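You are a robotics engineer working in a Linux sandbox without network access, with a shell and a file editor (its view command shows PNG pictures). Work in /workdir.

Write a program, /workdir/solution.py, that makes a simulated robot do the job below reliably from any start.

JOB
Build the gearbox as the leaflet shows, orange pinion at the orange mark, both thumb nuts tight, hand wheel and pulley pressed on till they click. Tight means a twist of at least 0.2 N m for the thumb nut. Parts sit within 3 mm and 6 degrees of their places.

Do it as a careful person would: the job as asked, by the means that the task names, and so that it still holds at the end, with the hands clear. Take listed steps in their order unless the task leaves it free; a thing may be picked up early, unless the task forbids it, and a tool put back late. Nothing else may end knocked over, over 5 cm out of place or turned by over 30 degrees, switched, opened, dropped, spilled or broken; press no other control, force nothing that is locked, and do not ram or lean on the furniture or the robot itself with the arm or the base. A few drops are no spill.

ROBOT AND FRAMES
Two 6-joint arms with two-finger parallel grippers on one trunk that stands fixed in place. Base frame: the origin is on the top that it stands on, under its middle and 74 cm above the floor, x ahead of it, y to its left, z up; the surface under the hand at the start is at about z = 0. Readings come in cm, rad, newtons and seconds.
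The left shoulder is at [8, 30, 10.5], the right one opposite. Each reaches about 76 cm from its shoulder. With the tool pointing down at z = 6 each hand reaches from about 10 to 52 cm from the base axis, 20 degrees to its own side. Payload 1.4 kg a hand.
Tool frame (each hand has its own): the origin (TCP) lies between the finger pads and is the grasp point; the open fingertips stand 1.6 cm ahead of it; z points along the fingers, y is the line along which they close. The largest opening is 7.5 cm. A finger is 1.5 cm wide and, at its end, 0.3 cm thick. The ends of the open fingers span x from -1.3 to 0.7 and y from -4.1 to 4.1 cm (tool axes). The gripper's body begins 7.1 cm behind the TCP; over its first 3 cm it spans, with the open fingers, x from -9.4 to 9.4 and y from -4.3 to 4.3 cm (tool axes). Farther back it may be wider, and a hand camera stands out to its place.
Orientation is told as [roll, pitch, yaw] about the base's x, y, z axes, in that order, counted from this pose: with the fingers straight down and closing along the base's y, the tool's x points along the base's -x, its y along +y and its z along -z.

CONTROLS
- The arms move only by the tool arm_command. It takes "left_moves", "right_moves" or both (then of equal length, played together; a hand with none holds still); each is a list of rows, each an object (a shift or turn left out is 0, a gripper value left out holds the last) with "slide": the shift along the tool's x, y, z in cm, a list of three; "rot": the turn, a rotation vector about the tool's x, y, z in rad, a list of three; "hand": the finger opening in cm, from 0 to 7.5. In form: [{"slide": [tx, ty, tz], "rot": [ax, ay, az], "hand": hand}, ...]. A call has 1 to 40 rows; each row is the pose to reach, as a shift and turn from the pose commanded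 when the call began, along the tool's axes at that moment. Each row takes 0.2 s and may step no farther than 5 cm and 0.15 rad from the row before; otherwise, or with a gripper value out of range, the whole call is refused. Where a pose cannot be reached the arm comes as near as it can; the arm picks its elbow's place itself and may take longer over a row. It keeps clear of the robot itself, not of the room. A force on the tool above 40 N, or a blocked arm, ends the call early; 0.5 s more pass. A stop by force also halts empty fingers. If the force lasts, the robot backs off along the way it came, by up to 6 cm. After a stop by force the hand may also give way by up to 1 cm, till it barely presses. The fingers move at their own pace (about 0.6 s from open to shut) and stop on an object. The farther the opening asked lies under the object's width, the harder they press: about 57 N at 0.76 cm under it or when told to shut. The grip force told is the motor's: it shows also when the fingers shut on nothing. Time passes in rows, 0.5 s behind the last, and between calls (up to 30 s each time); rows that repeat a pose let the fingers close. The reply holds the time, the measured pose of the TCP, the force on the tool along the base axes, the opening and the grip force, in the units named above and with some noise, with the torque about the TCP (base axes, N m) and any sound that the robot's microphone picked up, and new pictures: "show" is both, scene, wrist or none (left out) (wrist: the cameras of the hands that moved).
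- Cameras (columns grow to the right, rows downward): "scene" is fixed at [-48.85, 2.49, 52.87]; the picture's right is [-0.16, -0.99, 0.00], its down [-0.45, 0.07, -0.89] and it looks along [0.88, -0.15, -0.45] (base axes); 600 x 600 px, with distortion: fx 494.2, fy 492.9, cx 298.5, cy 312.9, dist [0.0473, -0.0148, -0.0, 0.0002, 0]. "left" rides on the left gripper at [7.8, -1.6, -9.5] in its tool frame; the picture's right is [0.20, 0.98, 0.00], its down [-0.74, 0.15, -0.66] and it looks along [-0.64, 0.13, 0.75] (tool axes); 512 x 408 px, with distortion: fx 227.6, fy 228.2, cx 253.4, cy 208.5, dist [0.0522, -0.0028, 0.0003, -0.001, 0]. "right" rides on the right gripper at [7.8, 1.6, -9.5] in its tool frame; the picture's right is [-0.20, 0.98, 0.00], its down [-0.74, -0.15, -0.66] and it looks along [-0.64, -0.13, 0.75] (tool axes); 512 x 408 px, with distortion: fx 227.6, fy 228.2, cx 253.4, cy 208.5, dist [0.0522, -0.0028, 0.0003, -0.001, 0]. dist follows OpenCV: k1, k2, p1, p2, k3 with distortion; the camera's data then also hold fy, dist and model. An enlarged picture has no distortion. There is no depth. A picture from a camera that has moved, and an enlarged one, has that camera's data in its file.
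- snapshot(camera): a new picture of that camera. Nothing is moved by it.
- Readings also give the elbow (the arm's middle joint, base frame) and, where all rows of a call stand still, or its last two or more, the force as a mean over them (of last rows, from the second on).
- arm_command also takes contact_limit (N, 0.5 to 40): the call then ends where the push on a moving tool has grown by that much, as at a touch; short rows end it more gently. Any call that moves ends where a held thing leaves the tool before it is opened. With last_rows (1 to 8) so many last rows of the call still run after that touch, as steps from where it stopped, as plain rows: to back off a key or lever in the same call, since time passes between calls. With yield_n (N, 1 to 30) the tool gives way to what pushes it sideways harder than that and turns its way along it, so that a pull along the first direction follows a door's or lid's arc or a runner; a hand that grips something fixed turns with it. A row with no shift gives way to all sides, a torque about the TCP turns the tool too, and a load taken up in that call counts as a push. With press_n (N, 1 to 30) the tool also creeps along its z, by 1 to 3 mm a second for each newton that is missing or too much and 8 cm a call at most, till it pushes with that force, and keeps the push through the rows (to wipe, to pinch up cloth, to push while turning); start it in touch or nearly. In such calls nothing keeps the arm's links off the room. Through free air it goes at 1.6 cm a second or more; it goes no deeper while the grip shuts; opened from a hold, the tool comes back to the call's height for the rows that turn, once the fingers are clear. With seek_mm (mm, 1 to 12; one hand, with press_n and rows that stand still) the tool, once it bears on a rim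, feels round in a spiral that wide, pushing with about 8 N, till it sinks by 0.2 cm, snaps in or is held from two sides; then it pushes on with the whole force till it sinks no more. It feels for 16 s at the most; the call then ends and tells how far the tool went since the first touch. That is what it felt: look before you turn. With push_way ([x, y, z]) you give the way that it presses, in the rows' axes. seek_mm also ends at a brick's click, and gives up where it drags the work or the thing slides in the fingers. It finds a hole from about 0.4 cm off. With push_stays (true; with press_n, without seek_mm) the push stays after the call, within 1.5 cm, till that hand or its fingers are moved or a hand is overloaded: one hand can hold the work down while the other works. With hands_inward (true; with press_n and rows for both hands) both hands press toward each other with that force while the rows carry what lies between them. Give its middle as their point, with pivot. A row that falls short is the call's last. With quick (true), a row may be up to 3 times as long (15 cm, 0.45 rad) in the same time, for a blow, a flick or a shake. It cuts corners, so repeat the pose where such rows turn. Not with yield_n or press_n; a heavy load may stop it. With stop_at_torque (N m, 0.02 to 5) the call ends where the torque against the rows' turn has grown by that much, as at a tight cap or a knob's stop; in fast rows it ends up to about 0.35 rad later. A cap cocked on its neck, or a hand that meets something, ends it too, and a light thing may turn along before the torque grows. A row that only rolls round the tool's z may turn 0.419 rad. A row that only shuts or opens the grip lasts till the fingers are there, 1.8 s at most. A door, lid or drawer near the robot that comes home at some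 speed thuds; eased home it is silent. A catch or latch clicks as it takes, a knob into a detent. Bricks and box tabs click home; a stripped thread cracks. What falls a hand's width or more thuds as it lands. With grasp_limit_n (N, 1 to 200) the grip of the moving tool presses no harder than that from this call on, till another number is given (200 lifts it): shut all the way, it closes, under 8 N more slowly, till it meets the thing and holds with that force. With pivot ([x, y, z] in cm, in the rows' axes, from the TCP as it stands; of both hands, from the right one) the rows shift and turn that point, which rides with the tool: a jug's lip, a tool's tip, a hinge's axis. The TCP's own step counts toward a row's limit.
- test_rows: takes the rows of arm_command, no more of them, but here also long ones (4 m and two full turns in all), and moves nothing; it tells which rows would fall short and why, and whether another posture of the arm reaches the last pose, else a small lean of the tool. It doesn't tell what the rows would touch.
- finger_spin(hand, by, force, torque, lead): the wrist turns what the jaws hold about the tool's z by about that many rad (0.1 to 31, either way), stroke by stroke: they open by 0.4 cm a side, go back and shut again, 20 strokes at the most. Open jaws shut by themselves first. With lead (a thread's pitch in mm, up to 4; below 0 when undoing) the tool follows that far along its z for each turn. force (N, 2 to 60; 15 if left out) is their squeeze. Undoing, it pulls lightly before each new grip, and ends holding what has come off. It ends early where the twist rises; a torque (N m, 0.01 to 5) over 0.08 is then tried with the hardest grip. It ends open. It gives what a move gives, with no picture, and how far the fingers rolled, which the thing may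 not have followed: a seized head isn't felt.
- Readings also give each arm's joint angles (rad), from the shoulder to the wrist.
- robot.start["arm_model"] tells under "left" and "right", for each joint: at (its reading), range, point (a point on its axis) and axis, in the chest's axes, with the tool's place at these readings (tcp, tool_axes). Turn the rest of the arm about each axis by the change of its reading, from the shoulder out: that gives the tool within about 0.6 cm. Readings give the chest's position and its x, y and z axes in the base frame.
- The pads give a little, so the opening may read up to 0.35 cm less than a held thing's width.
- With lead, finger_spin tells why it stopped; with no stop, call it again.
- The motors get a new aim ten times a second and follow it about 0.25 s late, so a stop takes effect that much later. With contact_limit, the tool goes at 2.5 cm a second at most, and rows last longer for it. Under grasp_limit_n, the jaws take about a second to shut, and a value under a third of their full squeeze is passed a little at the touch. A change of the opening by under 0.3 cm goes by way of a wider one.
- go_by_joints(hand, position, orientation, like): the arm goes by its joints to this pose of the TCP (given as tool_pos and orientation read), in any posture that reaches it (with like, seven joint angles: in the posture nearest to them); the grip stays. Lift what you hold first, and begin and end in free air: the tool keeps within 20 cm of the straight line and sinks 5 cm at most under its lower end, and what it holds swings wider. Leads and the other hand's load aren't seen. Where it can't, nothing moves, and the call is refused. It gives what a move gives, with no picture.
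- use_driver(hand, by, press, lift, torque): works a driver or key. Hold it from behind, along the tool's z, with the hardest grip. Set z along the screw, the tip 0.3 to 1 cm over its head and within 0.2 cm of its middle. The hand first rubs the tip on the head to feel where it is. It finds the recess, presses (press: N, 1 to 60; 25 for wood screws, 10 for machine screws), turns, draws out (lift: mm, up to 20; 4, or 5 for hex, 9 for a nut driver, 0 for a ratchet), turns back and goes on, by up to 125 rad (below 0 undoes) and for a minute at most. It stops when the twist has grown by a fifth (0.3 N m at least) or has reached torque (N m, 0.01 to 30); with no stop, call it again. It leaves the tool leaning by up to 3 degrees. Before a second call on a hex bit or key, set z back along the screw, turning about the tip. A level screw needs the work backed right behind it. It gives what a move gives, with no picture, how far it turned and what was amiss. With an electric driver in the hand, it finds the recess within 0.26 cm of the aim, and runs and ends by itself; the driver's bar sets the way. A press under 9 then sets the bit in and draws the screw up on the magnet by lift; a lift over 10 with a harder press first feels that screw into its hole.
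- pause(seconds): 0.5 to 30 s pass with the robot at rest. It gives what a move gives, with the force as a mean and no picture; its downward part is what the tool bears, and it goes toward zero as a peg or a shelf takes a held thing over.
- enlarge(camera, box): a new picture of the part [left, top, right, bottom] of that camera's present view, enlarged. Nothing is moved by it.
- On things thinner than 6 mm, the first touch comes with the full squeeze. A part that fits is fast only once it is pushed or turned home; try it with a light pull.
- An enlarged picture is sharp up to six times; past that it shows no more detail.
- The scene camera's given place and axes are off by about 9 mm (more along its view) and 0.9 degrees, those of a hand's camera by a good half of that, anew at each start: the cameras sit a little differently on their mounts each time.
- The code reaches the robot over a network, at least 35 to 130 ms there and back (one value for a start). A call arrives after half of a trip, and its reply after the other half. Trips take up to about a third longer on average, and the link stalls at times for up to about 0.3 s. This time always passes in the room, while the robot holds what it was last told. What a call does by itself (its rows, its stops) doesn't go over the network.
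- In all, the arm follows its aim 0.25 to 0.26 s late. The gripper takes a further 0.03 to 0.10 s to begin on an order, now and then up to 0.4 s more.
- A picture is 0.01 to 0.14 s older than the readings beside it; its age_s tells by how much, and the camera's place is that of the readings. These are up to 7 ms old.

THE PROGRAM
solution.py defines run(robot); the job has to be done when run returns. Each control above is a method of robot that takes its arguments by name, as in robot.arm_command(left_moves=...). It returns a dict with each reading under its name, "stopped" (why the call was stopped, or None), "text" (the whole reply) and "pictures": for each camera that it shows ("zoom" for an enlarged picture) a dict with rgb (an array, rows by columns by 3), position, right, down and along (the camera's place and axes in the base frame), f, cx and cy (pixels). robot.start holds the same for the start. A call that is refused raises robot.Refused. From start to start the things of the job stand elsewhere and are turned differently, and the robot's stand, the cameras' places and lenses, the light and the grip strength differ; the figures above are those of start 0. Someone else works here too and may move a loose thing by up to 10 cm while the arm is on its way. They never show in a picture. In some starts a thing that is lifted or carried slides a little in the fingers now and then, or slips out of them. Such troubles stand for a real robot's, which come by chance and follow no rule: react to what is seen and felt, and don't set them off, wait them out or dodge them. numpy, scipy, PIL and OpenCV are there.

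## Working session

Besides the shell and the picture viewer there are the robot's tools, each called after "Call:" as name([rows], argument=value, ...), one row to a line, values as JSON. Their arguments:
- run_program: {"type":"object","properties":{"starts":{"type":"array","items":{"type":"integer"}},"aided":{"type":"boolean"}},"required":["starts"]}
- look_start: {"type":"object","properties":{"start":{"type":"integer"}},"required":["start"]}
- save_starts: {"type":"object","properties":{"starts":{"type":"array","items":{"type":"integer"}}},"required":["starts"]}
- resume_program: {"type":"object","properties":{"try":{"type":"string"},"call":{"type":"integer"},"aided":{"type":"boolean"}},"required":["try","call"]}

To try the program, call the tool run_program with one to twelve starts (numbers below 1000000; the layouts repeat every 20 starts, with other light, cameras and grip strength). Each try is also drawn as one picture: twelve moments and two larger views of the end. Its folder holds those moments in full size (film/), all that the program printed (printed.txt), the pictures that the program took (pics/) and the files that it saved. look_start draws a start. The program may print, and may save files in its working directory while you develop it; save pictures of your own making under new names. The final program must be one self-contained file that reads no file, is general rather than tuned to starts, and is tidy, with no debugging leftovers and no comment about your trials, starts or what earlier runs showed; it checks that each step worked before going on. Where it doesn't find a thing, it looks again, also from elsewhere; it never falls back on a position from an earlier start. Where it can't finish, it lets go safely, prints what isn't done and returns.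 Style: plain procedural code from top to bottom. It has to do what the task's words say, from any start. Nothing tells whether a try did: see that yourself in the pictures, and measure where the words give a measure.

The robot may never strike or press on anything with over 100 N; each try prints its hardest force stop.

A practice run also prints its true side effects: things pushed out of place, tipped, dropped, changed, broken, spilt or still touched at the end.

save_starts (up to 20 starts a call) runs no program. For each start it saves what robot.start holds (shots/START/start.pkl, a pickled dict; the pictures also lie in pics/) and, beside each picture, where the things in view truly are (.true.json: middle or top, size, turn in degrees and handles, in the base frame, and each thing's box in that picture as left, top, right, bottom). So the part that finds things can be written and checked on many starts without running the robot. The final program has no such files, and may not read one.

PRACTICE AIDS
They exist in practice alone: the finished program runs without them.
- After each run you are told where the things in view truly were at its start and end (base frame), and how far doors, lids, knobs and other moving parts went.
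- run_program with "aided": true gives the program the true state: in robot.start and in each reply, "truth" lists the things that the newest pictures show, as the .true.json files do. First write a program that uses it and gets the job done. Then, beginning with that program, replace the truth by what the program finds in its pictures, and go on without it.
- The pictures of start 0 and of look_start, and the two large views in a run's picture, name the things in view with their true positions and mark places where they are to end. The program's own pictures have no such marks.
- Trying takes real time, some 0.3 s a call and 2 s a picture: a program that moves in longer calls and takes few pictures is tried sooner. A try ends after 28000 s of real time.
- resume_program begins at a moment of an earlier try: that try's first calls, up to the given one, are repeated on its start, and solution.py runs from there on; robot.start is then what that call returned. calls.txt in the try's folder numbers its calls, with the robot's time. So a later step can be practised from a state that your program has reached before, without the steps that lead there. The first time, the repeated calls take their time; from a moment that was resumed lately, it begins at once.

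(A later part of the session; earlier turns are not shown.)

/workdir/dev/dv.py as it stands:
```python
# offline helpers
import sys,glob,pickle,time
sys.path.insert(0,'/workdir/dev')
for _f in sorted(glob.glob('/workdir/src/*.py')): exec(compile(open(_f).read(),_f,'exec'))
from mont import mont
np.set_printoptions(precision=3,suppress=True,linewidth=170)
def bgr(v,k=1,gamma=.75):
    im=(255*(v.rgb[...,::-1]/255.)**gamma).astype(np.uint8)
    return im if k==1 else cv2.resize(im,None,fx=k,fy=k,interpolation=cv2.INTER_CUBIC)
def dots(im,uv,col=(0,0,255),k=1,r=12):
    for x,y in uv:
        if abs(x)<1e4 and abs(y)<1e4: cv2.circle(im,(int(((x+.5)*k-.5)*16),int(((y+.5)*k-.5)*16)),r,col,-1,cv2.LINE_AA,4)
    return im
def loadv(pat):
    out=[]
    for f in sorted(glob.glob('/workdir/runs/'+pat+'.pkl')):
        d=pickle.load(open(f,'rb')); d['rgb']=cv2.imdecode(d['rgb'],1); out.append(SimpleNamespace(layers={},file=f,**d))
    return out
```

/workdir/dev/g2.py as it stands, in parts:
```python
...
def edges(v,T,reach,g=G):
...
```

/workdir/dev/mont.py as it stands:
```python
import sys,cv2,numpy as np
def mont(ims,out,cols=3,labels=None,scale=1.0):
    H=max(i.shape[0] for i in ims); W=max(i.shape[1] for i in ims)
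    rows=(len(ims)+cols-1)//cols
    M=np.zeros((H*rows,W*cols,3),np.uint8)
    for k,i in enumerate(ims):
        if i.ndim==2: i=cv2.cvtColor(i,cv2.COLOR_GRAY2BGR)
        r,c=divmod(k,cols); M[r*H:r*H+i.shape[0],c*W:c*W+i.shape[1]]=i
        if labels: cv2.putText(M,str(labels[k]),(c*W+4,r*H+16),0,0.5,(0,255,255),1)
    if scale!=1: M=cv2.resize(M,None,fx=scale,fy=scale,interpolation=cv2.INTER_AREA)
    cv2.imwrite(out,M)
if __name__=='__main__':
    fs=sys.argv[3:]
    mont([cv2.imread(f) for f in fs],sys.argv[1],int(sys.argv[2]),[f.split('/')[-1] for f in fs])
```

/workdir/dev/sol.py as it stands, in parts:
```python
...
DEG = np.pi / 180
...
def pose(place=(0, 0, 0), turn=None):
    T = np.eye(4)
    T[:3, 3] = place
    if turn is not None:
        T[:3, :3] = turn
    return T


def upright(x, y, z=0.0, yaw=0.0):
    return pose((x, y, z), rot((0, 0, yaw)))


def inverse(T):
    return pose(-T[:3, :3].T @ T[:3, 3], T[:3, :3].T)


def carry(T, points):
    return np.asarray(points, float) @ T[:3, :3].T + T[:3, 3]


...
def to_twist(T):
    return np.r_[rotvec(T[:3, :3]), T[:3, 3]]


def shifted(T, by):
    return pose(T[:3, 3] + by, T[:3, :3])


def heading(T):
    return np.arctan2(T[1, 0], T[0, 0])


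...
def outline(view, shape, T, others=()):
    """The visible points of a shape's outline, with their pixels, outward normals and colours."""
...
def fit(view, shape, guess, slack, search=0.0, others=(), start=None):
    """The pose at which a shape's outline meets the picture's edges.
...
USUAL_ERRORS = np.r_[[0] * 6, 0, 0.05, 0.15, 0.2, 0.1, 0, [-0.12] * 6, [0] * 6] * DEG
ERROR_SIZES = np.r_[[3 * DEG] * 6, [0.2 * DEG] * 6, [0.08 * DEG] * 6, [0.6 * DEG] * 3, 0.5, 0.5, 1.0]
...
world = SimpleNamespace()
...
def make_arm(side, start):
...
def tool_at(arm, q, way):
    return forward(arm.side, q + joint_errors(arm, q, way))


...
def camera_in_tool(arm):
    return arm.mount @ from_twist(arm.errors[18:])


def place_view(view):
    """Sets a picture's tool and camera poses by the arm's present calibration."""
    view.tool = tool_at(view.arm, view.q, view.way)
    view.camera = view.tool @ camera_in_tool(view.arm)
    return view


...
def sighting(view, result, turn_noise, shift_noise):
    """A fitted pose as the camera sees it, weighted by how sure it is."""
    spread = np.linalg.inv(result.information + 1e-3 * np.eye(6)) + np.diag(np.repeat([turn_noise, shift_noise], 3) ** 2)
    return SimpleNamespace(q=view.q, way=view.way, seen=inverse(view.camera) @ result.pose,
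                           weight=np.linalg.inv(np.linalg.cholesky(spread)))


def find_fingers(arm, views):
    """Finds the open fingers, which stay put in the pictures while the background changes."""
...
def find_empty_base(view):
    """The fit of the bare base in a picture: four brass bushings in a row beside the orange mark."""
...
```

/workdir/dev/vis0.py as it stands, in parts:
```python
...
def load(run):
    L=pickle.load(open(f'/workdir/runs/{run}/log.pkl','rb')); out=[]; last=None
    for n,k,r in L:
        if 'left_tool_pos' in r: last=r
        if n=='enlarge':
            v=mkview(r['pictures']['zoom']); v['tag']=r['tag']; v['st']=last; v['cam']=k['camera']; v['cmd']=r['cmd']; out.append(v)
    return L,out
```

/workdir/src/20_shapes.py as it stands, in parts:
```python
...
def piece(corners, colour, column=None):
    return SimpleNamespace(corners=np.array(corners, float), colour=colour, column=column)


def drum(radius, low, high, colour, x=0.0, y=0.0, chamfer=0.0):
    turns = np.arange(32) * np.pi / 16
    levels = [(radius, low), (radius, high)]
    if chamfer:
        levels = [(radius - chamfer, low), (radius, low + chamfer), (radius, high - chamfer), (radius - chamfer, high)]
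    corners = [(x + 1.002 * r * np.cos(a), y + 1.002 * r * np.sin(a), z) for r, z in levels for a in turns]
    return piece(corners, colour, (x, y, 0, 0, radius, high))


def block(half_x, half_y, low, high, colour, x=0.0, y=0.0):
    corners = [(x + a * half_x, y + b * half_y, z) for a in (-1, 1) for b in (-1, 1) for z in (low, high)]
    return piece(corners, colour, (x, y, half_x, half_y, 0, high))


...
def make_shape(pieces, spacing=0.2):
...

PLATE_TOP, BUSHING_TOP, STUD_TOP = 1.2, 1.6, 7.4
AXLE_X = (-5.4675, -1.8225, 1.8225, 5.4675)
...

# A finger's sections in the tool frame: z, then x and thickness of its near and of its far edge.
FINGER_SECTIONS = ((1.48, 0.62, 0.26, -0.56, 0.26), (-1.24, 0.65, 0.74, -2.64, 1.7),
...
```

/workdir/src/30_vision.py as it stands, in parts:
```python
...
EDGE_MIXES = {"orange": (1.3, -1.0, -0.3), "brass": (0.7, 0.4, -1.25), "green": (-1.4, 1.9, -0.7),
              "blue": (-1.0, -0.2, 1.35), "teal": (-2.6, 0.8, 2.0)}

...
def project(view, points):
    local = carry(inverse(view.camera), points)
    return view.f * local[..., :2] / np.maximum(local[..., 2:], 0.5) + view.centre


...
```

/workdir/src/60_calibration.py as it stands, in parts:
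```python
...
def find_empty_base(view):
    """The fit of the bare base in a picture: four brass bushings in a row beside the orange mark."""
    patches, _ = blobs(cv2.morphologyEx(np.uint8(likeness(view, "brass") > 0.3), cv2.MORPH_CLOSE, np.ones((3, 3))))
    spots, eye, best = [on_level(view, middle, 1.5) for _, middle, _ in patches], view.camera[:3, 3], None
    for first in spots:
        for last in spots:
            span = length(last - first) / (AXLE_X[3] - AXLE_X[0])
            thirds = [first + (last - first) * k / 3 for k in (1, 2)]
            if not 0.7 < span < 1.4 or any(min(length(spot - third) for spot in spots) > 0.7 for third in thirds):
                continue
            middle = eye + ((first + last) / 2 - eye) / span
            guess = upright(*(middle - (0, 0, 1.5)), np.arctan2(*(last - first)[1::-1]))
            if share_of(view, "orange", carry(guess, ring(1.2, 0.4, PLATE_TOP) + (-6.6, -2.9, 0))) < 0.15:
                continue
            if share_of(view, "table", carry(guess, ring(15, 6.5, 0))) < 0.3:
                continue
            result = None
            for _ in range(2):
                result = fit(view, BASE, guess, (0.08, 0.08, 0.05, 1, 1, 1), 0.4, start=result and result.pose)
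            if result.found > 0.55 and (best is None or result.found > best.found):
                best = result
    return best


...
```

```bash
cd /workdir && cut -c1-150 runs/010_start8/dlog.txt; cut -c1-150 runs/010_start14/dlog.txt | tail -12; tail -3 runs/010_start8/calls.txt; ls runs/010_start14/v | tr '\n' ' ' | cut -c500-
```

```text
[38 74s] left [ 1.  1.  1. -1.  1.  1.] read err [-1.26 -0.82  0.1 ] seen [-0.23 -0.18  0.1 ] net [-1.03 -0.63  0.01]
[40 76s] left [ 1.  1.  1. -1.  1.  1.] read err [ 0.57  1.08 -0.03] seen [-0.25 -0.34 -0.23] net [0.83 1.42 0.2 ]
[42 78s] left [ 1.  1.  1. -1.  1.  1.] read err [0.43 0.14 0.55] seen [-0.33 -0.48  0.1 ] net [0.77 0.62 0.45]
[44 80s] left [ 1.  1.  1. -1.  1.  1.] read err [-0.41 -0.23  1.09] seen [-0.3  -0.45  0.26] net [-0.11  0.22  0.82]
[46 82s] left [ 1.  1.  1. -1.  1.  1.] read err [-0.04  0.48 -0.36] seen [-0.5  -0.07  0.  ] net [ 0.45  0.55 -0.36]
[48 84s] left [ 1.  1.  1. -1.  1.  1.] read err [0.37 0.42 0.25] seen [-0.22 -0.16  0.15] net [0.59 0.57 0.11]
[50 85s] left [ 1.  1.  1. -1.  1.  1.] read err [ 0.4  -0.8  -0.64] seen [-0.08 -0.41  0.08] net [ 0.48 -0.39 -0.72]
[52 87s] left [ 1.  1.  1. -1.  1.  1.] read err [-0.65  0.55  0.31] seen [-0.24 -0.19 -0.16] net [-0.4   0.74  0.46]
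[54 88s] down [ 1.  1.  1. -1.  1.  1.] [-0.12  0.02 -3.7 ] [-0.5  -0.19  0.02]
[56 90s] down [ 1.  1.  1. -1.  1.  1.] [ 0.47 -0.16 -7.8 ] [-0.18 -0.24  0.2 ]
[58 91s] down [ 1.  1.  1. -1.  1.  1.] [ -0.25   0.66 -12.45] [-0.43 -0.24 -0.05]
[60 92s] down [ 1. -1.  1. -1.  1.  1.] [  0.19   0.43 -16.84] [-0.77  0.27 -1.15]
[68 106s] right [ 1. -1.  1. -1.  1.  1.] read err [ 0.06 -0.93 -2.13] seen [-0.21  0.87 -0.47] net [ 0.28 -1.8  -1.66]
[70 108s] right [ 1. -1.  1. -1.  1.  1.] read err [ 0.13  0.19 -4.96] seen [-0.16  1.12 -0.  ] net [ 0.29 -0.93 -4.96]
[72 110s] right [ 1. -1.  1. -1.  1.  1.] read err [-0.58 -0.65  1.57] seen [-0.15  0.68 -0.47] net [-0.44 -1.33  2.04]
[74 112s] right [ 1. -1.  1. -1.  1.  1.] read err [ 1.11 -0.69 -2.78] seen [-0.15  0.93 -0.38] net [ 1.26 -1.62 -2.4 ]
[76 114s] right [ 1. -1.  1. -1.  1.  1.] read err [0.53 0.53 2.41] seen [-0.07  1.03 -0.35] net [ 0.59 -0.49  2.76]
[78 115s] right [ 1. -1.  1. -1.  1.  1.] read err [-0.77  0.45  2.51] seen [-0.15  0.88 -0.4 ] net [-0.62 -0.43  2.9 ]
[80 117s] right [ 1. -1.  1. -1.  1.  1.] read err [-0.6  -1.33  4.14] seen [-0.28  0.6  -0.58] net [-0.32 -1.94  4.72]
[82 119s] right [ 1. -1.  1. -1.  1.  1.] read err [ 0.34  0.65 -3.06] seen [-0.48  0.76 -0.54] net [ 0.82 -0.11 -2.52]
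[84 120s] down [ 1. -1.  1. -1.  1.  1.] [ 0.16  0.46 -4.02] [-0.02  0.88 -0.45]
[86 121s] down [ 1. -1.  1. -1. -1.  1.] [ -1.02  -0.28 -11.81] [-0.02  0.57 -0.45]
[88 122s] down [ 1. -1.  1. -1. -1.  1.] [ -1.14  -0.02 -13.05] [-0.04  0.49 -0.55]
[90 124s] down [ 1. -1.  1. -1. -1. -1.] [ -0.5    0.62 -14.04] [-0.22  0.53 -0.34]
[69 112s] right [ 1.  1.  1. -1.  1.  1.] read err [ 0.44 -1.83 -1.84] seen [ 0.05 -0.1   0.9 ] net [ 0.39 -1.73 -2.74]
[71 114s] right [ 1.  1.  1. -1.  1.  1.] read err [-0.06  0.13  1.65] seen [0.27 0.02 1.01] net [-0.33  0.11  0.64]
[73 116s] right [ 1.  1.  1. -1.  1.  1.] read err [0.56 0.58 0.85] seen [ 0.44 -0.22  0.74] net [0.12 0.8  0.11]
[75 118s] right [ 1.  1.  1. -1.  1.  1.] read err [-0.11 -0.76 -1.32] seen [0.34 0.01 0.85] net [-0.45 -0.77 -2.17]
[77 120s] right [ 1.  1.  1. -1.  1.  1.] read err [-0.4   0.41  0.48] seen [0.23 0.3  0.89] net [-0.64  0.1  -0.41]
[79 122s] right [ 1.  1.  1. -1.  1.  1.] read err [ 0.44 -0.57  0.51] seen [0.12 0.14 0.9 ] net [ 0.33 -0.7  -0.39]
[81 124s] right [ 1.  1.  1. -1.  1.  1.] read err [ 0.54  0.29 -0.73] seen [0.19 0.09 0.97] net [ 0.35  0.19 -1.7 ]
[83 126s] right [ 1.  1.  1. -1.  1.  1.] read err [-0.28  0.68  0.05] seen [0.2  0.14 0.9 ] net [-0.48  0.53 -0.86]
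[85 126s] down [ 1.  1.  1. -1.  1.  1.] [-0.3 -0.3 -4.1] [0.08 0.11 0.92]
[87 128s] down [ 1.  1.  1. -1.  1.  1.] [ 0.08  0.6  -7.69] [0.1  0.23 0.86]
[89 129s] down [ 1.  1.  1. -1.  1.  1.] [ -0.4   -0.31 -12.31] [0.2  0.18 0.98]
[91 130s] down [ 1.  1.  1. -1.  1.  1.] [ -0.4   -0.52 -15.8 ] [0.3  0.02 0.9 ]
92 125.7 s enlarge
93 127.9 s arm_command
94 130.5 s arm_command
.pkl 0037_steel_axle.pkl 0038_full.pkl 0039_steel_axle.pkl 0040_full.pkl 0041_steel_axle.pkl 0042_full.pkl 0043_short_spacer.pkl 0044_full.pkl 0045_short_spacer.pkl 0046_full.pkl 0047_short_spacer.pkl 0048_full.pkl 0049_pillar_sleeve.pkl 0050_full.pkl 0051_pillar_sleeve.pkl 0052_full.pkl 0053_pillar_sleeve.pkl 0054_full.pkl 0055_input_pinion.pkl 0056_full.pkl 0057_input_pinion.pkl 0058_full.pkl 0059_input_pinion.pkl 0060_full.pkl 0061_double_gear.pkl 0062_full.pkl 0063_double_gear.pkl 0064_full.pkl 0065_double_gear.pkl 0066_full.pkl 0067_output_gear.pkl 0068_full.pkl 0069_output_gear.pkl 0070_full.pkl 0071_output_gear.pkl 0072_full.pkl 0073_acrylic_cover.pkl 0074_full.pkl 0075_acrylic_cover.pkl 0076_full.pkl 0077_acrylic_cover.pkl 0078_full.pkl 0079_thumb_nut.pkl 0080_full.pkl 0081_thumb_nut.pkl 0082_full.pkl 0083_thumb_nut.pkl 0084_full.pkl 
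```

```bash
cd /workdir && cat > /tmp/a.py <<'E'
exec(open('/workdir/dev/dv.py').read())
V=[v for v in loadv('010_start14/v/*') if v.tag not in('full','base','fine')]
print([(i,v.tag) for i,v in enumerate(V)])
pick=[]
for t in ('stud','steel axle','short spacer','pillar sleeve','input pinion','double gear','output gear','acrylic cover','thumb nut','hand wheel'):
    c=[v for v in V if v.tag==t]; pick+=c[:1]+(c[1:2] if t in('double gear','acrylic cover') else [])
mont([bgr(v) for v in pick],'pics/a.png',4,[v.tag for v in pick],scale=.9)
E
python3 /tmp/a.py
```

```text
[(0, 'stud'), (1, 'stud'), (2, 'stud'), (3, 'stud'), (4, 'steel axle'), (5, 'steel axle'), (6, 'steel axle'), (7, 'short spacer'), (8, 'short spacer'), (9, 'short spacer'), (10, 'pillar sleeve'), (11, 'pillar sleeve'), (12, 'pillar sleeve'), (13, 'input pinion'), (14, 'input pinion'), (15, 'input pinion'), (16, 'double gear'), (17, 'double gear'), (18, 'double gear'), (19, 'output gear'), (20, 'output gear'), (21, 'output gear'), (22, 'acrylic cover'), (23, 'acrylic cover'), (24, 'acrylic cover'), (25, 'thumb nut'), (26, 'thumb nut'), (27, 'thumb nut')]
```

View /workdir/pics/a.png

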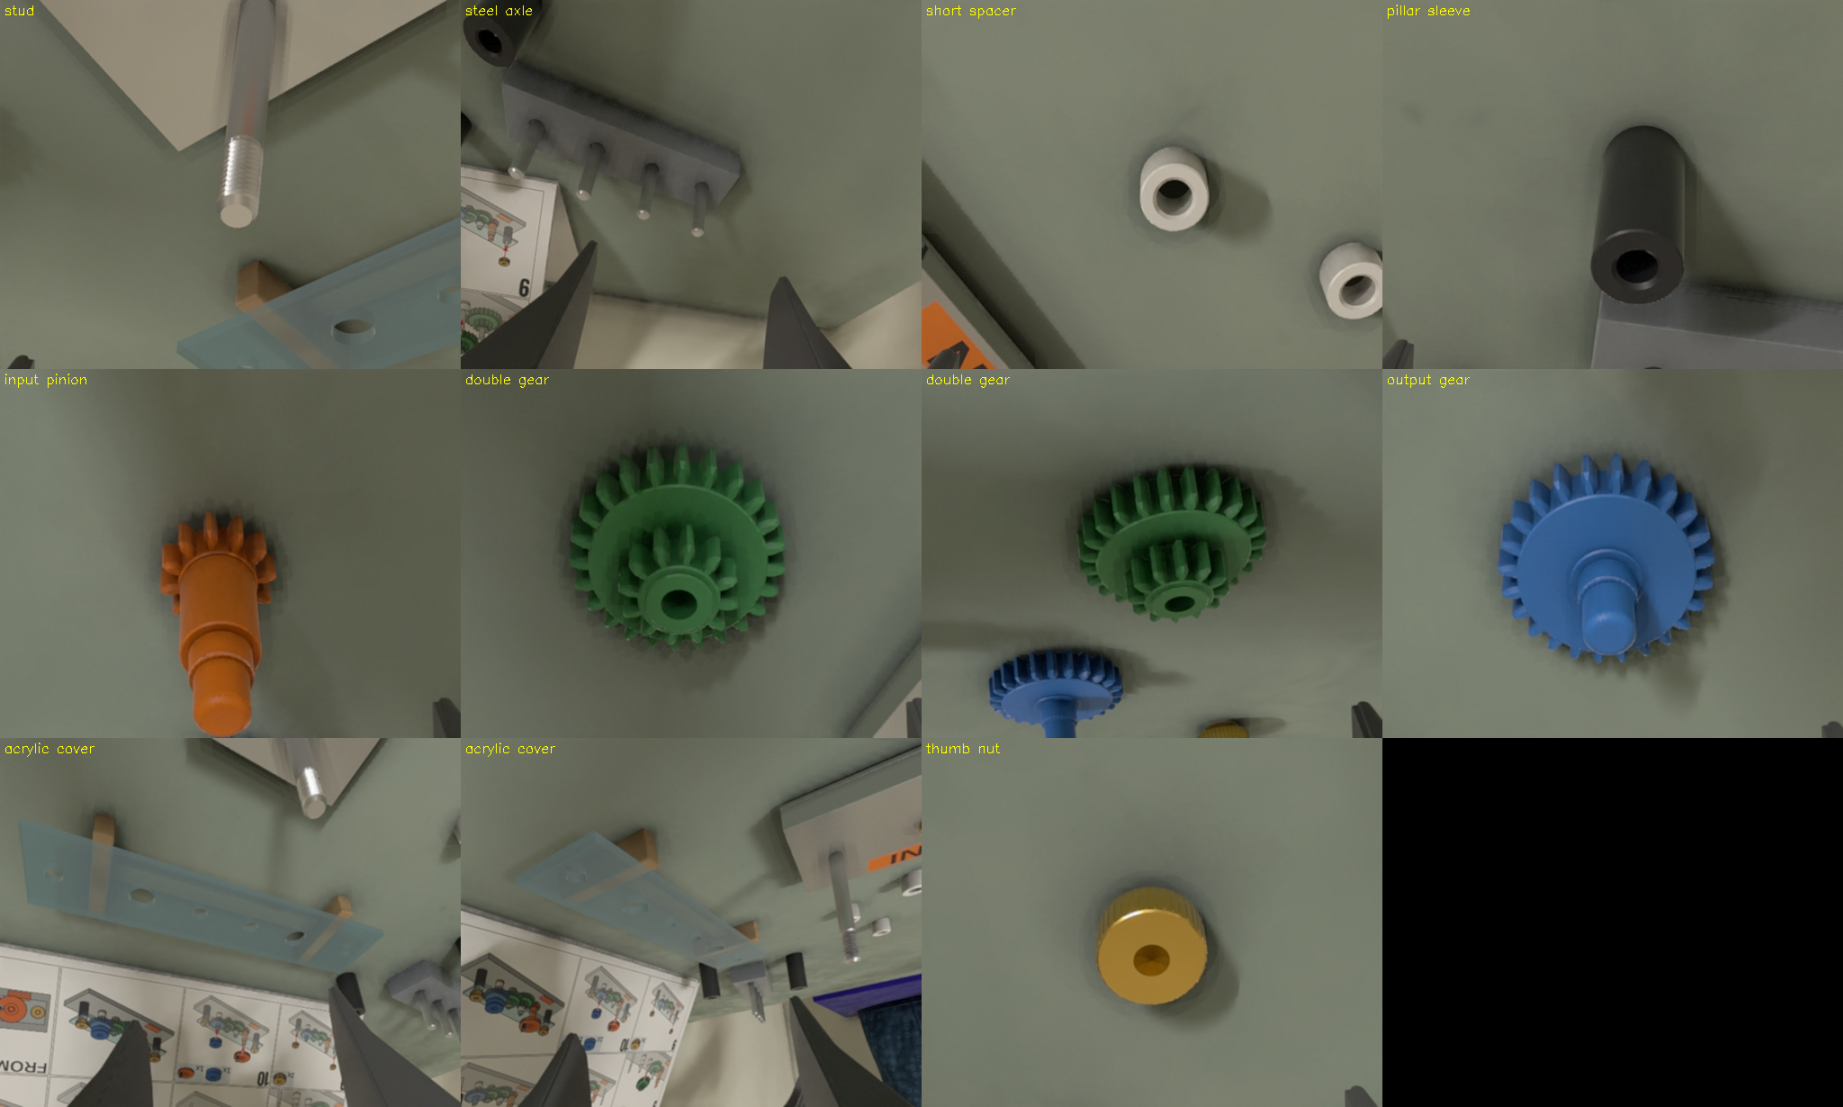

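```bash
cd /workdir && python3 - <<'E'
s=open('src/20_shapes.py').read()
i=s.index("def drum("); j=s.index("def block")
s=s[:i]+'''def turned(levels, colour, x=0.0, y=0.0):
    """A round piece through these pairs of radius and height."""
    turns = np.arange(32) * np.pi / 16
    corners = [(x + 1.002 * r * np.cos(a), y + 1.002 * r * np.sin(a), z) for r, z in levels for a in turns]
    return piece(corners, colour, (x, y, 0, 0, max(levels)[0], levels[-1][1]))


def drum(radius, low, high, colour, x=0.0, y=0.0, chamfer=0.03):
    return turned([(radius - chamfer, low), (radius, low + chamfer), (radius, high - chamfer), (radius - chamfer, high)],
                  colour, x, y)


def toothed(count, low, colour):
    pitch = count / 10
    flank = [(pitch - 0.3, 0.15), (pitch, 0.13), (pitch + 0.2, 0.05)]
    tooth = [(r, side * half, low + z) for r, half in flank for side in (-1, 1) for z in (0.25, 0.75)]
    tooth += [(r, side * 0.02, low + z) for r in (pitch - 0.3, pitch + 0.15) for side in (-1, 1) for z in (0, 1)]
    body = turned([(pitch - 0.25, low), (pitch - 0.25, low + 1)], colour)
    body.column = (0, 0, 0, 0, pitch + 0.2, low + 1)
    return [body] + [piece(carry(upright(0, 0, 0, 2 * np.pi * k / count), tooth), colour) for k in range(count)]


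'''+s[j:]
i=s.index("PLATE_TOP, BUSH"); j=s.index("# A finger's sections")
s=s[:i]+'''def make_kind(name, colour, pieces, spacing=0.2, period=0.0, **facts):
    """A kind of thing. period is the turn about its axis after which it looks the same."""
    shape = make_shape(pieces, spacing)
    hull = shape.corners[ConvexHull(shape.corners).vertices]
    return SimpleNamespace(name=name, colour=colour, shape=shape, period=period, hull=hull[::1 + len(hull) // 40],
                           height=shape.corners[:, 2].max(), radius=np.hypot(*shape.corners[:, :2].T).max(), **facts)


PLATE_TOP, BUSHING_TOP, STUD_TOP = 1.2, 1.6, 7.4
AXLE_X = (-5.4675, -1.8225, 1.8225, 5.4675)
STUD_X = (-10.2, 10.2)
RACK_X = (-5.4, -1.8, 1.8, 5.4)

BASE = make_kind(
    "base", "plate",
    [block(12.2, 4.0, PLATE_TOP - 0.01, PLATE_TOP, "plate"), block(2.0, 0.8, PLATE_TOP, PLATE_TOP + 0.02, "orange", -6.6, -2.9)]
    + [turned([(0.8, PLATE_TOP), (0.8, BUSHING_TOP)], "brass", x) for x in AXLE_X]
    + [turned([(0.39, PLATE_TOP), (0.39, STUD_TOP - 0.35), (0.27, STUD_TOP)], "steel", x) for x in STUD_X], 0.35, 2 * np.pi)
RACK = make_kind("axle rack", "grey", [block(7.6, 1.7, 0, 2.0, "grey")], 0.3, np.pi)
REST = make_kind("cover rest", "wood", [block(0.5, 3.0, 0, 1.6, "wood", x) for x in (-7.9, 7.9)], 0.3, np.pi)
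AXLE = make_kind("axle", "steel", [drum(0.4, 0, 5.6, "steel", chamfer=0.1)], 0.12)
SPACER = make_kind("spacer", "white", [drum(0.8, 0, 1.2, "white", chamfer=0.05)], 0.1)
SLEEVE = make_kind("sleeve", "black", [drum(1.0, 0, 4.05, "black", chamfer=0.05)], 0.15)
PINION = make_kind(
    "pinion", "orange", toothed(12, 0, "orange")
    + [drum(0.9, 1, 3.55, "orange"), drum(0.7, 3.5, 4.4, "orange"), drum(0.6, 4.3, 5.6, "orange", chamfer=0.12)], 0.15, np.pi / 6)
DOUBLE_GEAR = make_kind(
    "double gear", "green", toothed(24, 0, "green") + toothed(12, 1.2, "green") + [drum(0.85, 1, 2.4, "green")], 0.15, np.pi / 12)
OUTPUT_GEAR = make_kind(
    "output gear", "blue", toothed(24, 0, "blue")
    + [drum(0.9, 0.9, 1.15, "blue"), drum(0.7, 1.1, 2.0, "blue"), drum(0.6, 1.9, 3.2, "blue", chamfer=0.12)], 0.15, np.pi / 12)
COVER = make_kind("cover", "teal", [block(11.6, 2.5, 0, 0.5, "teal")], 0.25, np.pi)
NUT = make_kind("thumb nut", "brass", [drum(0.8, 0, 0.45, "brass"), drum(1.3, 0.4, 1.4, "brass", chamfer=0.05)], 0.12)
WHEEL = make_kind(
    "hand wheel", "orange",
    [drum(1.0, 0, 0.45, "orange"), drum(2.7, 0.4, 1.2, "orange"), drum(0.55, 1.2, 3.2, "black", 2.0, chamfer=0.1)], 0.2, 2 * np.pi)
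PULLEY = make_kind(
    "pulley", "blue", [turned([(2.0, 0), (2.0, 0.3), (1.4, 0.8)], "blue"), turned([(1.4, 0.8), (2.0, 1.3), (2.0, 1.6)], "blue")], 0.2)

'''+s[j:]
open('src/20_shapes.py','w').write(s)
s=open('src/60_calibration.py').read().replace("fit(view, BASE,","fit(view, BASE.shape,"); open('src/60_calibration.py','w').write(s)
E
cat > dev/t4.py <<'E'
exec(open('/workdir/dev/dv.py').read())
K={'steel axle':RACK,'short spacer':SPACER,'pillar sleeve':SLEEVE,'input pinion':PINION,'double gear':DOUBLE_GEAR,'output gear':OUTPUT_GEAR,'acrylic cover':COVER,'thumb nut':NUT,'stud':BASE}
ims=[]; n={}
for v in loadv('010_start14/v/*'):
    if v.tag not in K: continue
    k=K[v.tag]; n[v.tag]=n.get(v.tag,0)+1; t=time.time()
    g=v.base if k is BASE else v.guess
    if k is RACK: g=upright(47.9,23.85,0,-103*DEG)
    if k is COVER: g=shifted(g,(0,0,1.6))
    best=None
    for ph in (np.arange(4)/4*k.period if 0<k.period<1 else [0]):
        r=fit(v,k.shape,g@upright(0,0,0,ph),(.003,.003,.1 if k.period else .001,1,1,.5),1.2)
        if best is None or r.found>best.found: best=r
    r=best; print(v.tag,r.points,'%.2f %.2fs'%(r.found,time.time()-t),r.pose[:3,3],np.degrees(heading(r.pose)).round(1))
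    if n[v.tag]<=(2 if k in(RACK,DOUBLE_GEAR,COVER) else 1):
        im=bgr(v,2); l=outline(v,k.shape,r.pose); dots(im,l.pixels,(0,0,255),2,r=14)
        if k is RACK:
            for x in RACK_X: dots(im,outline(v,AXLE.shape,r.pose@pose((x,0,.4)),[(RACK.shape,r.pose)]).pixels,(0,255,255),2)
        c=(l.pixels.mean(0)*2).astype(int) if k is not BASE else (512,300); h=260 if k.radius<3 else 330; x0,y0=np.clip(c[0]-h,0,1024-2*h),np.clip(c[1]-h,0,820-2*h)
        ims.append(cv2.resize(im[y0:y0+2*h,x0:x0+2*h],(470,470),interpolation=cv2.INTER_AREA))
mont(ims,'pics/a.png',4)
E
python3 dev/t4.py
```

```text
stud 92 0.79 0.05s [24.318 -3.868 -0.623] 176.8
stud 148 0.68 0.05s [24.087 -4.08   0.043] 177.0
stud 122 0.69 0.04s [24.067 -4.119 -0.293] 177.2
stud 154 0.72 0.04s [24.09  -3.662  0.126] 177.3
steel axle 138 0.19 0.02s [47.457 24.026  0.07 ] -102.5
steel axle 138 0.18 0.02s [47.41  23.691 -0.143] -102.9
steel axle 130 0.29 0.02s [46.998 24.193 -0.199] -102.4
short spacer 86 0.88 0.03s [30.152  6.038 -0.378] 172.0
short spacer 67 0.84 0.03s [30.103  6.079 -0.185] 172.0
short spacer 87 0.63 0.03s [30.141  5.857 -0.283] 172.0
pillar sleeve 84 0.87 0.03s [41.585 19.214 -0.506] -130.0
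pillar sleeve 88 0.64 0.03s [41.876 19.412 -0.552] -130.0
pillar sleeve 84 0.89 0.03s [41.535 19.202 -0.552] -130.0
input pinion 158 0.82 0.19s [ 24.677 -26.077  -0.149] 39.4
input pinion 155 0.78 0.17s [ 24.548 -26.122  -0.305] 69.8
input pinion 170 0.76 0.18s [ 24.493 -26.084  -0.16 ] 69.3
double gear 256 0.62 0.27s [ 30.812 -15.827  -0.224] 165.5
double gear 192 0.39 0.25s [ 30.925 -15.798  -0.091] 165.7
double gear 326 0.60 0.27s [ 30.871 -15.78   -0.18 ] 165.6
output gear 259 0.73 0.21s [ 33.216 -25.402  -0.248] 82.3
output gear 197 0.54 0.19s [ 33.145 -25.354  -0.121] 82.0
output gear 332 0.57 0.23s [ 33.201 -25.366  -0.215] 82.1
acrylic cover 230 0.97 0.02s [44.769 -3.073  1.121] -89.3
acrylic cover 230 0.76 0.02s [44.815 -3.023  1.244] -89.4
acrylic cover 230 0.93 0.02s [44.848 -2.901  1.289] -89.2
thumb nut 78 0.96 0.04s [ 43.794 -26.67   -0.367] -56.0
thumb nut 92 0.98 0.04s [ 43.721 -26.601  -0.263] -56.0
thumb nut 78 1.00 0.03s [ 43.604 -26.677  -0.48 ] -56.0
```

View /workdir/pics/a.png

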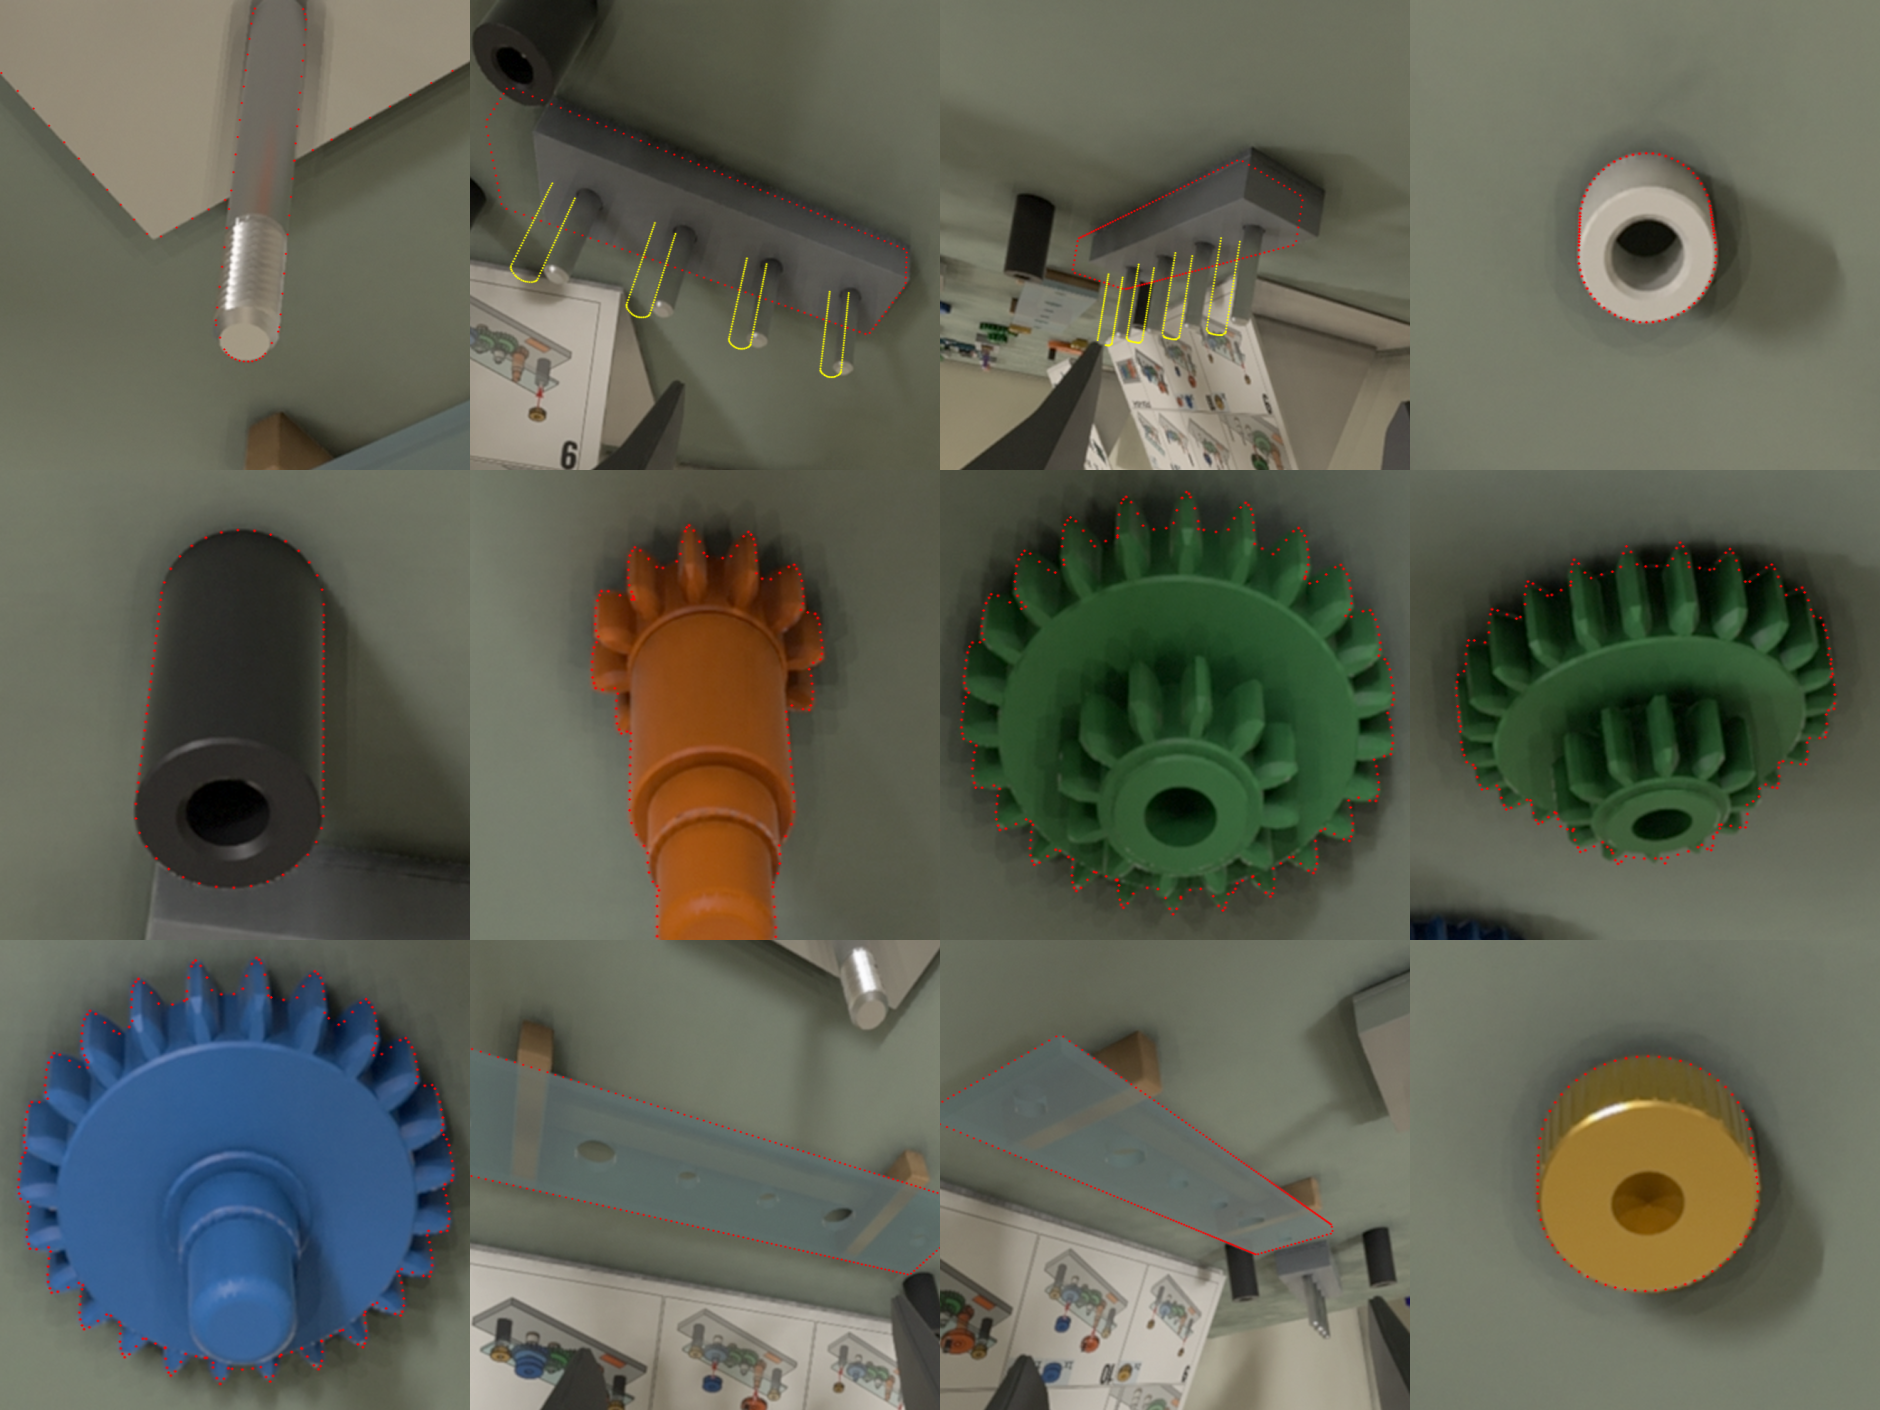

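```bash
cd /workdir && python3 - <<'E'
s=open('src/30_vision.py').read().replace('"teal": (-2.6, 0.8, 2.0)}','"teal": (-2.6, 0.8, 2.0), "grey": (0.3, -2.6, 2.85)}'); open('src/30_vision.py','w').write(s)
E
cat > dev/t5.py <<'E'
exec(open('/workdir/dev/dv.py').read())
K={'short spacer':SPACER,'pillar sleeve':SLEEVE,'input pinion':PINION,'double gear':DOUBLE_GEAR,'output gear':OUTPUT_GEAR,'acrylic cover':COVER,'thumb nut':NUT}
st=pickle.load(open('shots/14/start.pkl','rb')); world.arms=[make_arm(h,st) for h in('left','right')]; A={a.side:a for a in world.arms}; obs=[]
V=loadv('010_start14/v/*')
for v in V: a=A[v.arm.side]; a.errors=v.arm.errors; a.table=v.arm.table; v.arm=a
for a in world.arms: find_fingers(a,[v for v in V if v.arm is a and v.tag=='base'])
for v in V:
    if v.tag=='base':
        r=find_empty_base(v)
        if r: obs.append((v.arm,sighting(v,r,.08*DEG,.025),'base',upright(23.3,-3.8,0,176*DEG)))
    if v.tag in K:
        k=K[v.tag]; g=shifted(v.guess,(0,0,1.6)) if k is COVER else v.guess
        r=max([fit(v,k.shape,g@upright(0,0,0,ph),(.003,.003,.1 if k.period else .001,1,1,.5),1.2) for ph in (np.arange(4)/4*k.period if 0<k.period<1 else [0])],key=lambda r:r.found)
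        obs.append((v.arm,sighting(v,r,.08*DEG,.025),v.tag,pose(g[:3,3],r.pose[:3,:3])))
def f(x,full=False):
    o=[];E=[]
    for a,e in zip(world.arms,x[4:].reshape(2,24)): a.errors=e; o+=[(e-USUAL_ERRORS)/ERROR_SIZES,a.fingers.weight@to_twist(inverse(camera_in_tool(a)@a.fingers.seen))]
    for a,s,t,G in obs:
        S=tool_at(a,s.q,s.way)@camera_in_tool(a)@s.seen
        if t=='base': o.append(s.weight@to_twist(inverse(S)@G@upright(*x[:4])))
        else: o.append((S-G)[:3,3]/.1); E.append((t,(S-G)[:3,3].round(2)))
    return E if full else np.concatenate(o+[x[:4]/(.03,.03,1,.006)])
s=least_squares(f,np.r_[np.zeros(4),world.arms[0].errors,world.arms[1].errors],loss='soft_l1',f_scale=2); print(s.x[:4],s.cost); print(f(s.x,True))
for a in world.arms: print(a.errors[:21]/DEG,a.errors[21:])
# rack size
R=[place_view(v) for v in V if v.tag=='steel axle']; ims=[]
best=[]
for hx in (7.0,7.2,7.4,7.6):
  for hy in (1.6,1.8,2.0,2.2):
    for h in (1.6,1.8,2.0,2.2):
        sh=make_shape([block(hx,hy,0,h,'grey')],.3); rs=[fit(v,sh,upright(47.9,23.85,0,-103*DEG),(.002,.002,.01,.1,.1,.1),.3) for v in R]
        best.append((np.mean([r.found for r in rs]),hx,hy,h))
print(sorted(best)[::-1][:5])
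_,hx,hy,h=max(best); sh=make_shape([block(hx,hy,0,h,'grey')],.3)
for v in R:
    r=fit(v,sh,upright(47.9,23.85,0,-103*DEG),(.002,.002,.01,.1,.1,.1),.3); im=dots(bgr(v),outline(v,sh,r.pose).pixels)
    for x in RACK_X: dots(im,outline(v,AXLE.shape,r.pose@pose((x,0,.4)),[(sh,r.pose)]).pixels[::3],(0,255,255),r=8)
    ims.append(im)
sh=make_shape([block(12.2,4,0,1.4,'grey')],.3)
for v in [place_view(v) for v in V if v.tag=='base'][9:12]:
    ims.append(dots(bgr(v),project(v,carry(upright(23.3,-3.8,0,176*DEG)@upright(s.x[0],s.x[1],0,s.x[3]),sh.edges[::2,:3])),r=8))
mont(ims,'pics/a.png',3)
E
python3 dev/t5.py
```

```text
[-0.122  0.232  0.26   0.017] 225.83975741891612
[('short spacer', array([-0.  , -0.17, -0.02])), ('short spacer', array([ 0.05, -0.22,  0.09])), ('short spacer', array([ 0.08, -0.21,  0.06])), ('pillar sleeve', array([ 0.03,  0.01, -0.18])), ('pillar sleeve', array([ 0.45,  0.14, -0.28])), ('pillar sleeve', array([ 0.03,  0.03, -0.17])), ('input pinion', array([ 0.3 , -0.06,  0.03])), ('input pinion', array([ 0.35, -0.08, -0.15])), ('input pinion', array([ 0.09, -0.24,  0.1 ])), ('double gear', array([-0.08, -0.05,  0.07])), ('double gear', array([ 0.05, -0.18,  0.03])), ('double gear', array([0.12, 0.1 , 0.15])), ('output gear', array([0.23, 0.08, 0.13])), ('output gear', array([ 0.09, -0.  , -0.01])), ('output gear', array([0.36, 0.23, 0.11])), ('acrylic cover', array([-0.17,  0.04, -0.24])), ('acrylic cover', array([ 0.09,  0.11, -0.  ])), ('acrylic cover', array([ 0.11,  0.29, -0.01])), ('thumb nut', array([ 0.26,  0.25, -0.07])), ('thumb nut', array([ 0.16,  0.32, -0.12])), ('thumb nut', array([ 0.07,  0.27, -0.18]))]
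[-0.11  -0.183 -1.499  0.101 -0.766 -3.774  0.     0.076  0.227  0.167  0.11  -0.    -0.155 -0.111 -0.051 -0.054 -0.115 -0.097  0.213  0.083 -0.01 ] [-0.163 -0.423 -0.023]
[ 1.373 -1.371  0.287 -1.57   1.564 -1.799  0.     0.115  0.013  0.141  0.795  0.    -0.088 -0.005 -0.122 -0.312 -0.066 -0.054 -0.065 -0.839 -0.61 ] [ 0.23  -0.259 -0.115]
[(np.float64(0.30882352941176466), 7.2, 2.0, 2.0), (np.float64(0.3059701492537314), 7.2, 2.0, 1.8), (np.float64(0.2801932367149758), 7.4, 2.2, 1.6), (np.float64(0.26515151515151514), 7.2, 2.0, 1.6), (np.float64(0.26515151515151514), 7.0, 1.8, 2.2)]
```

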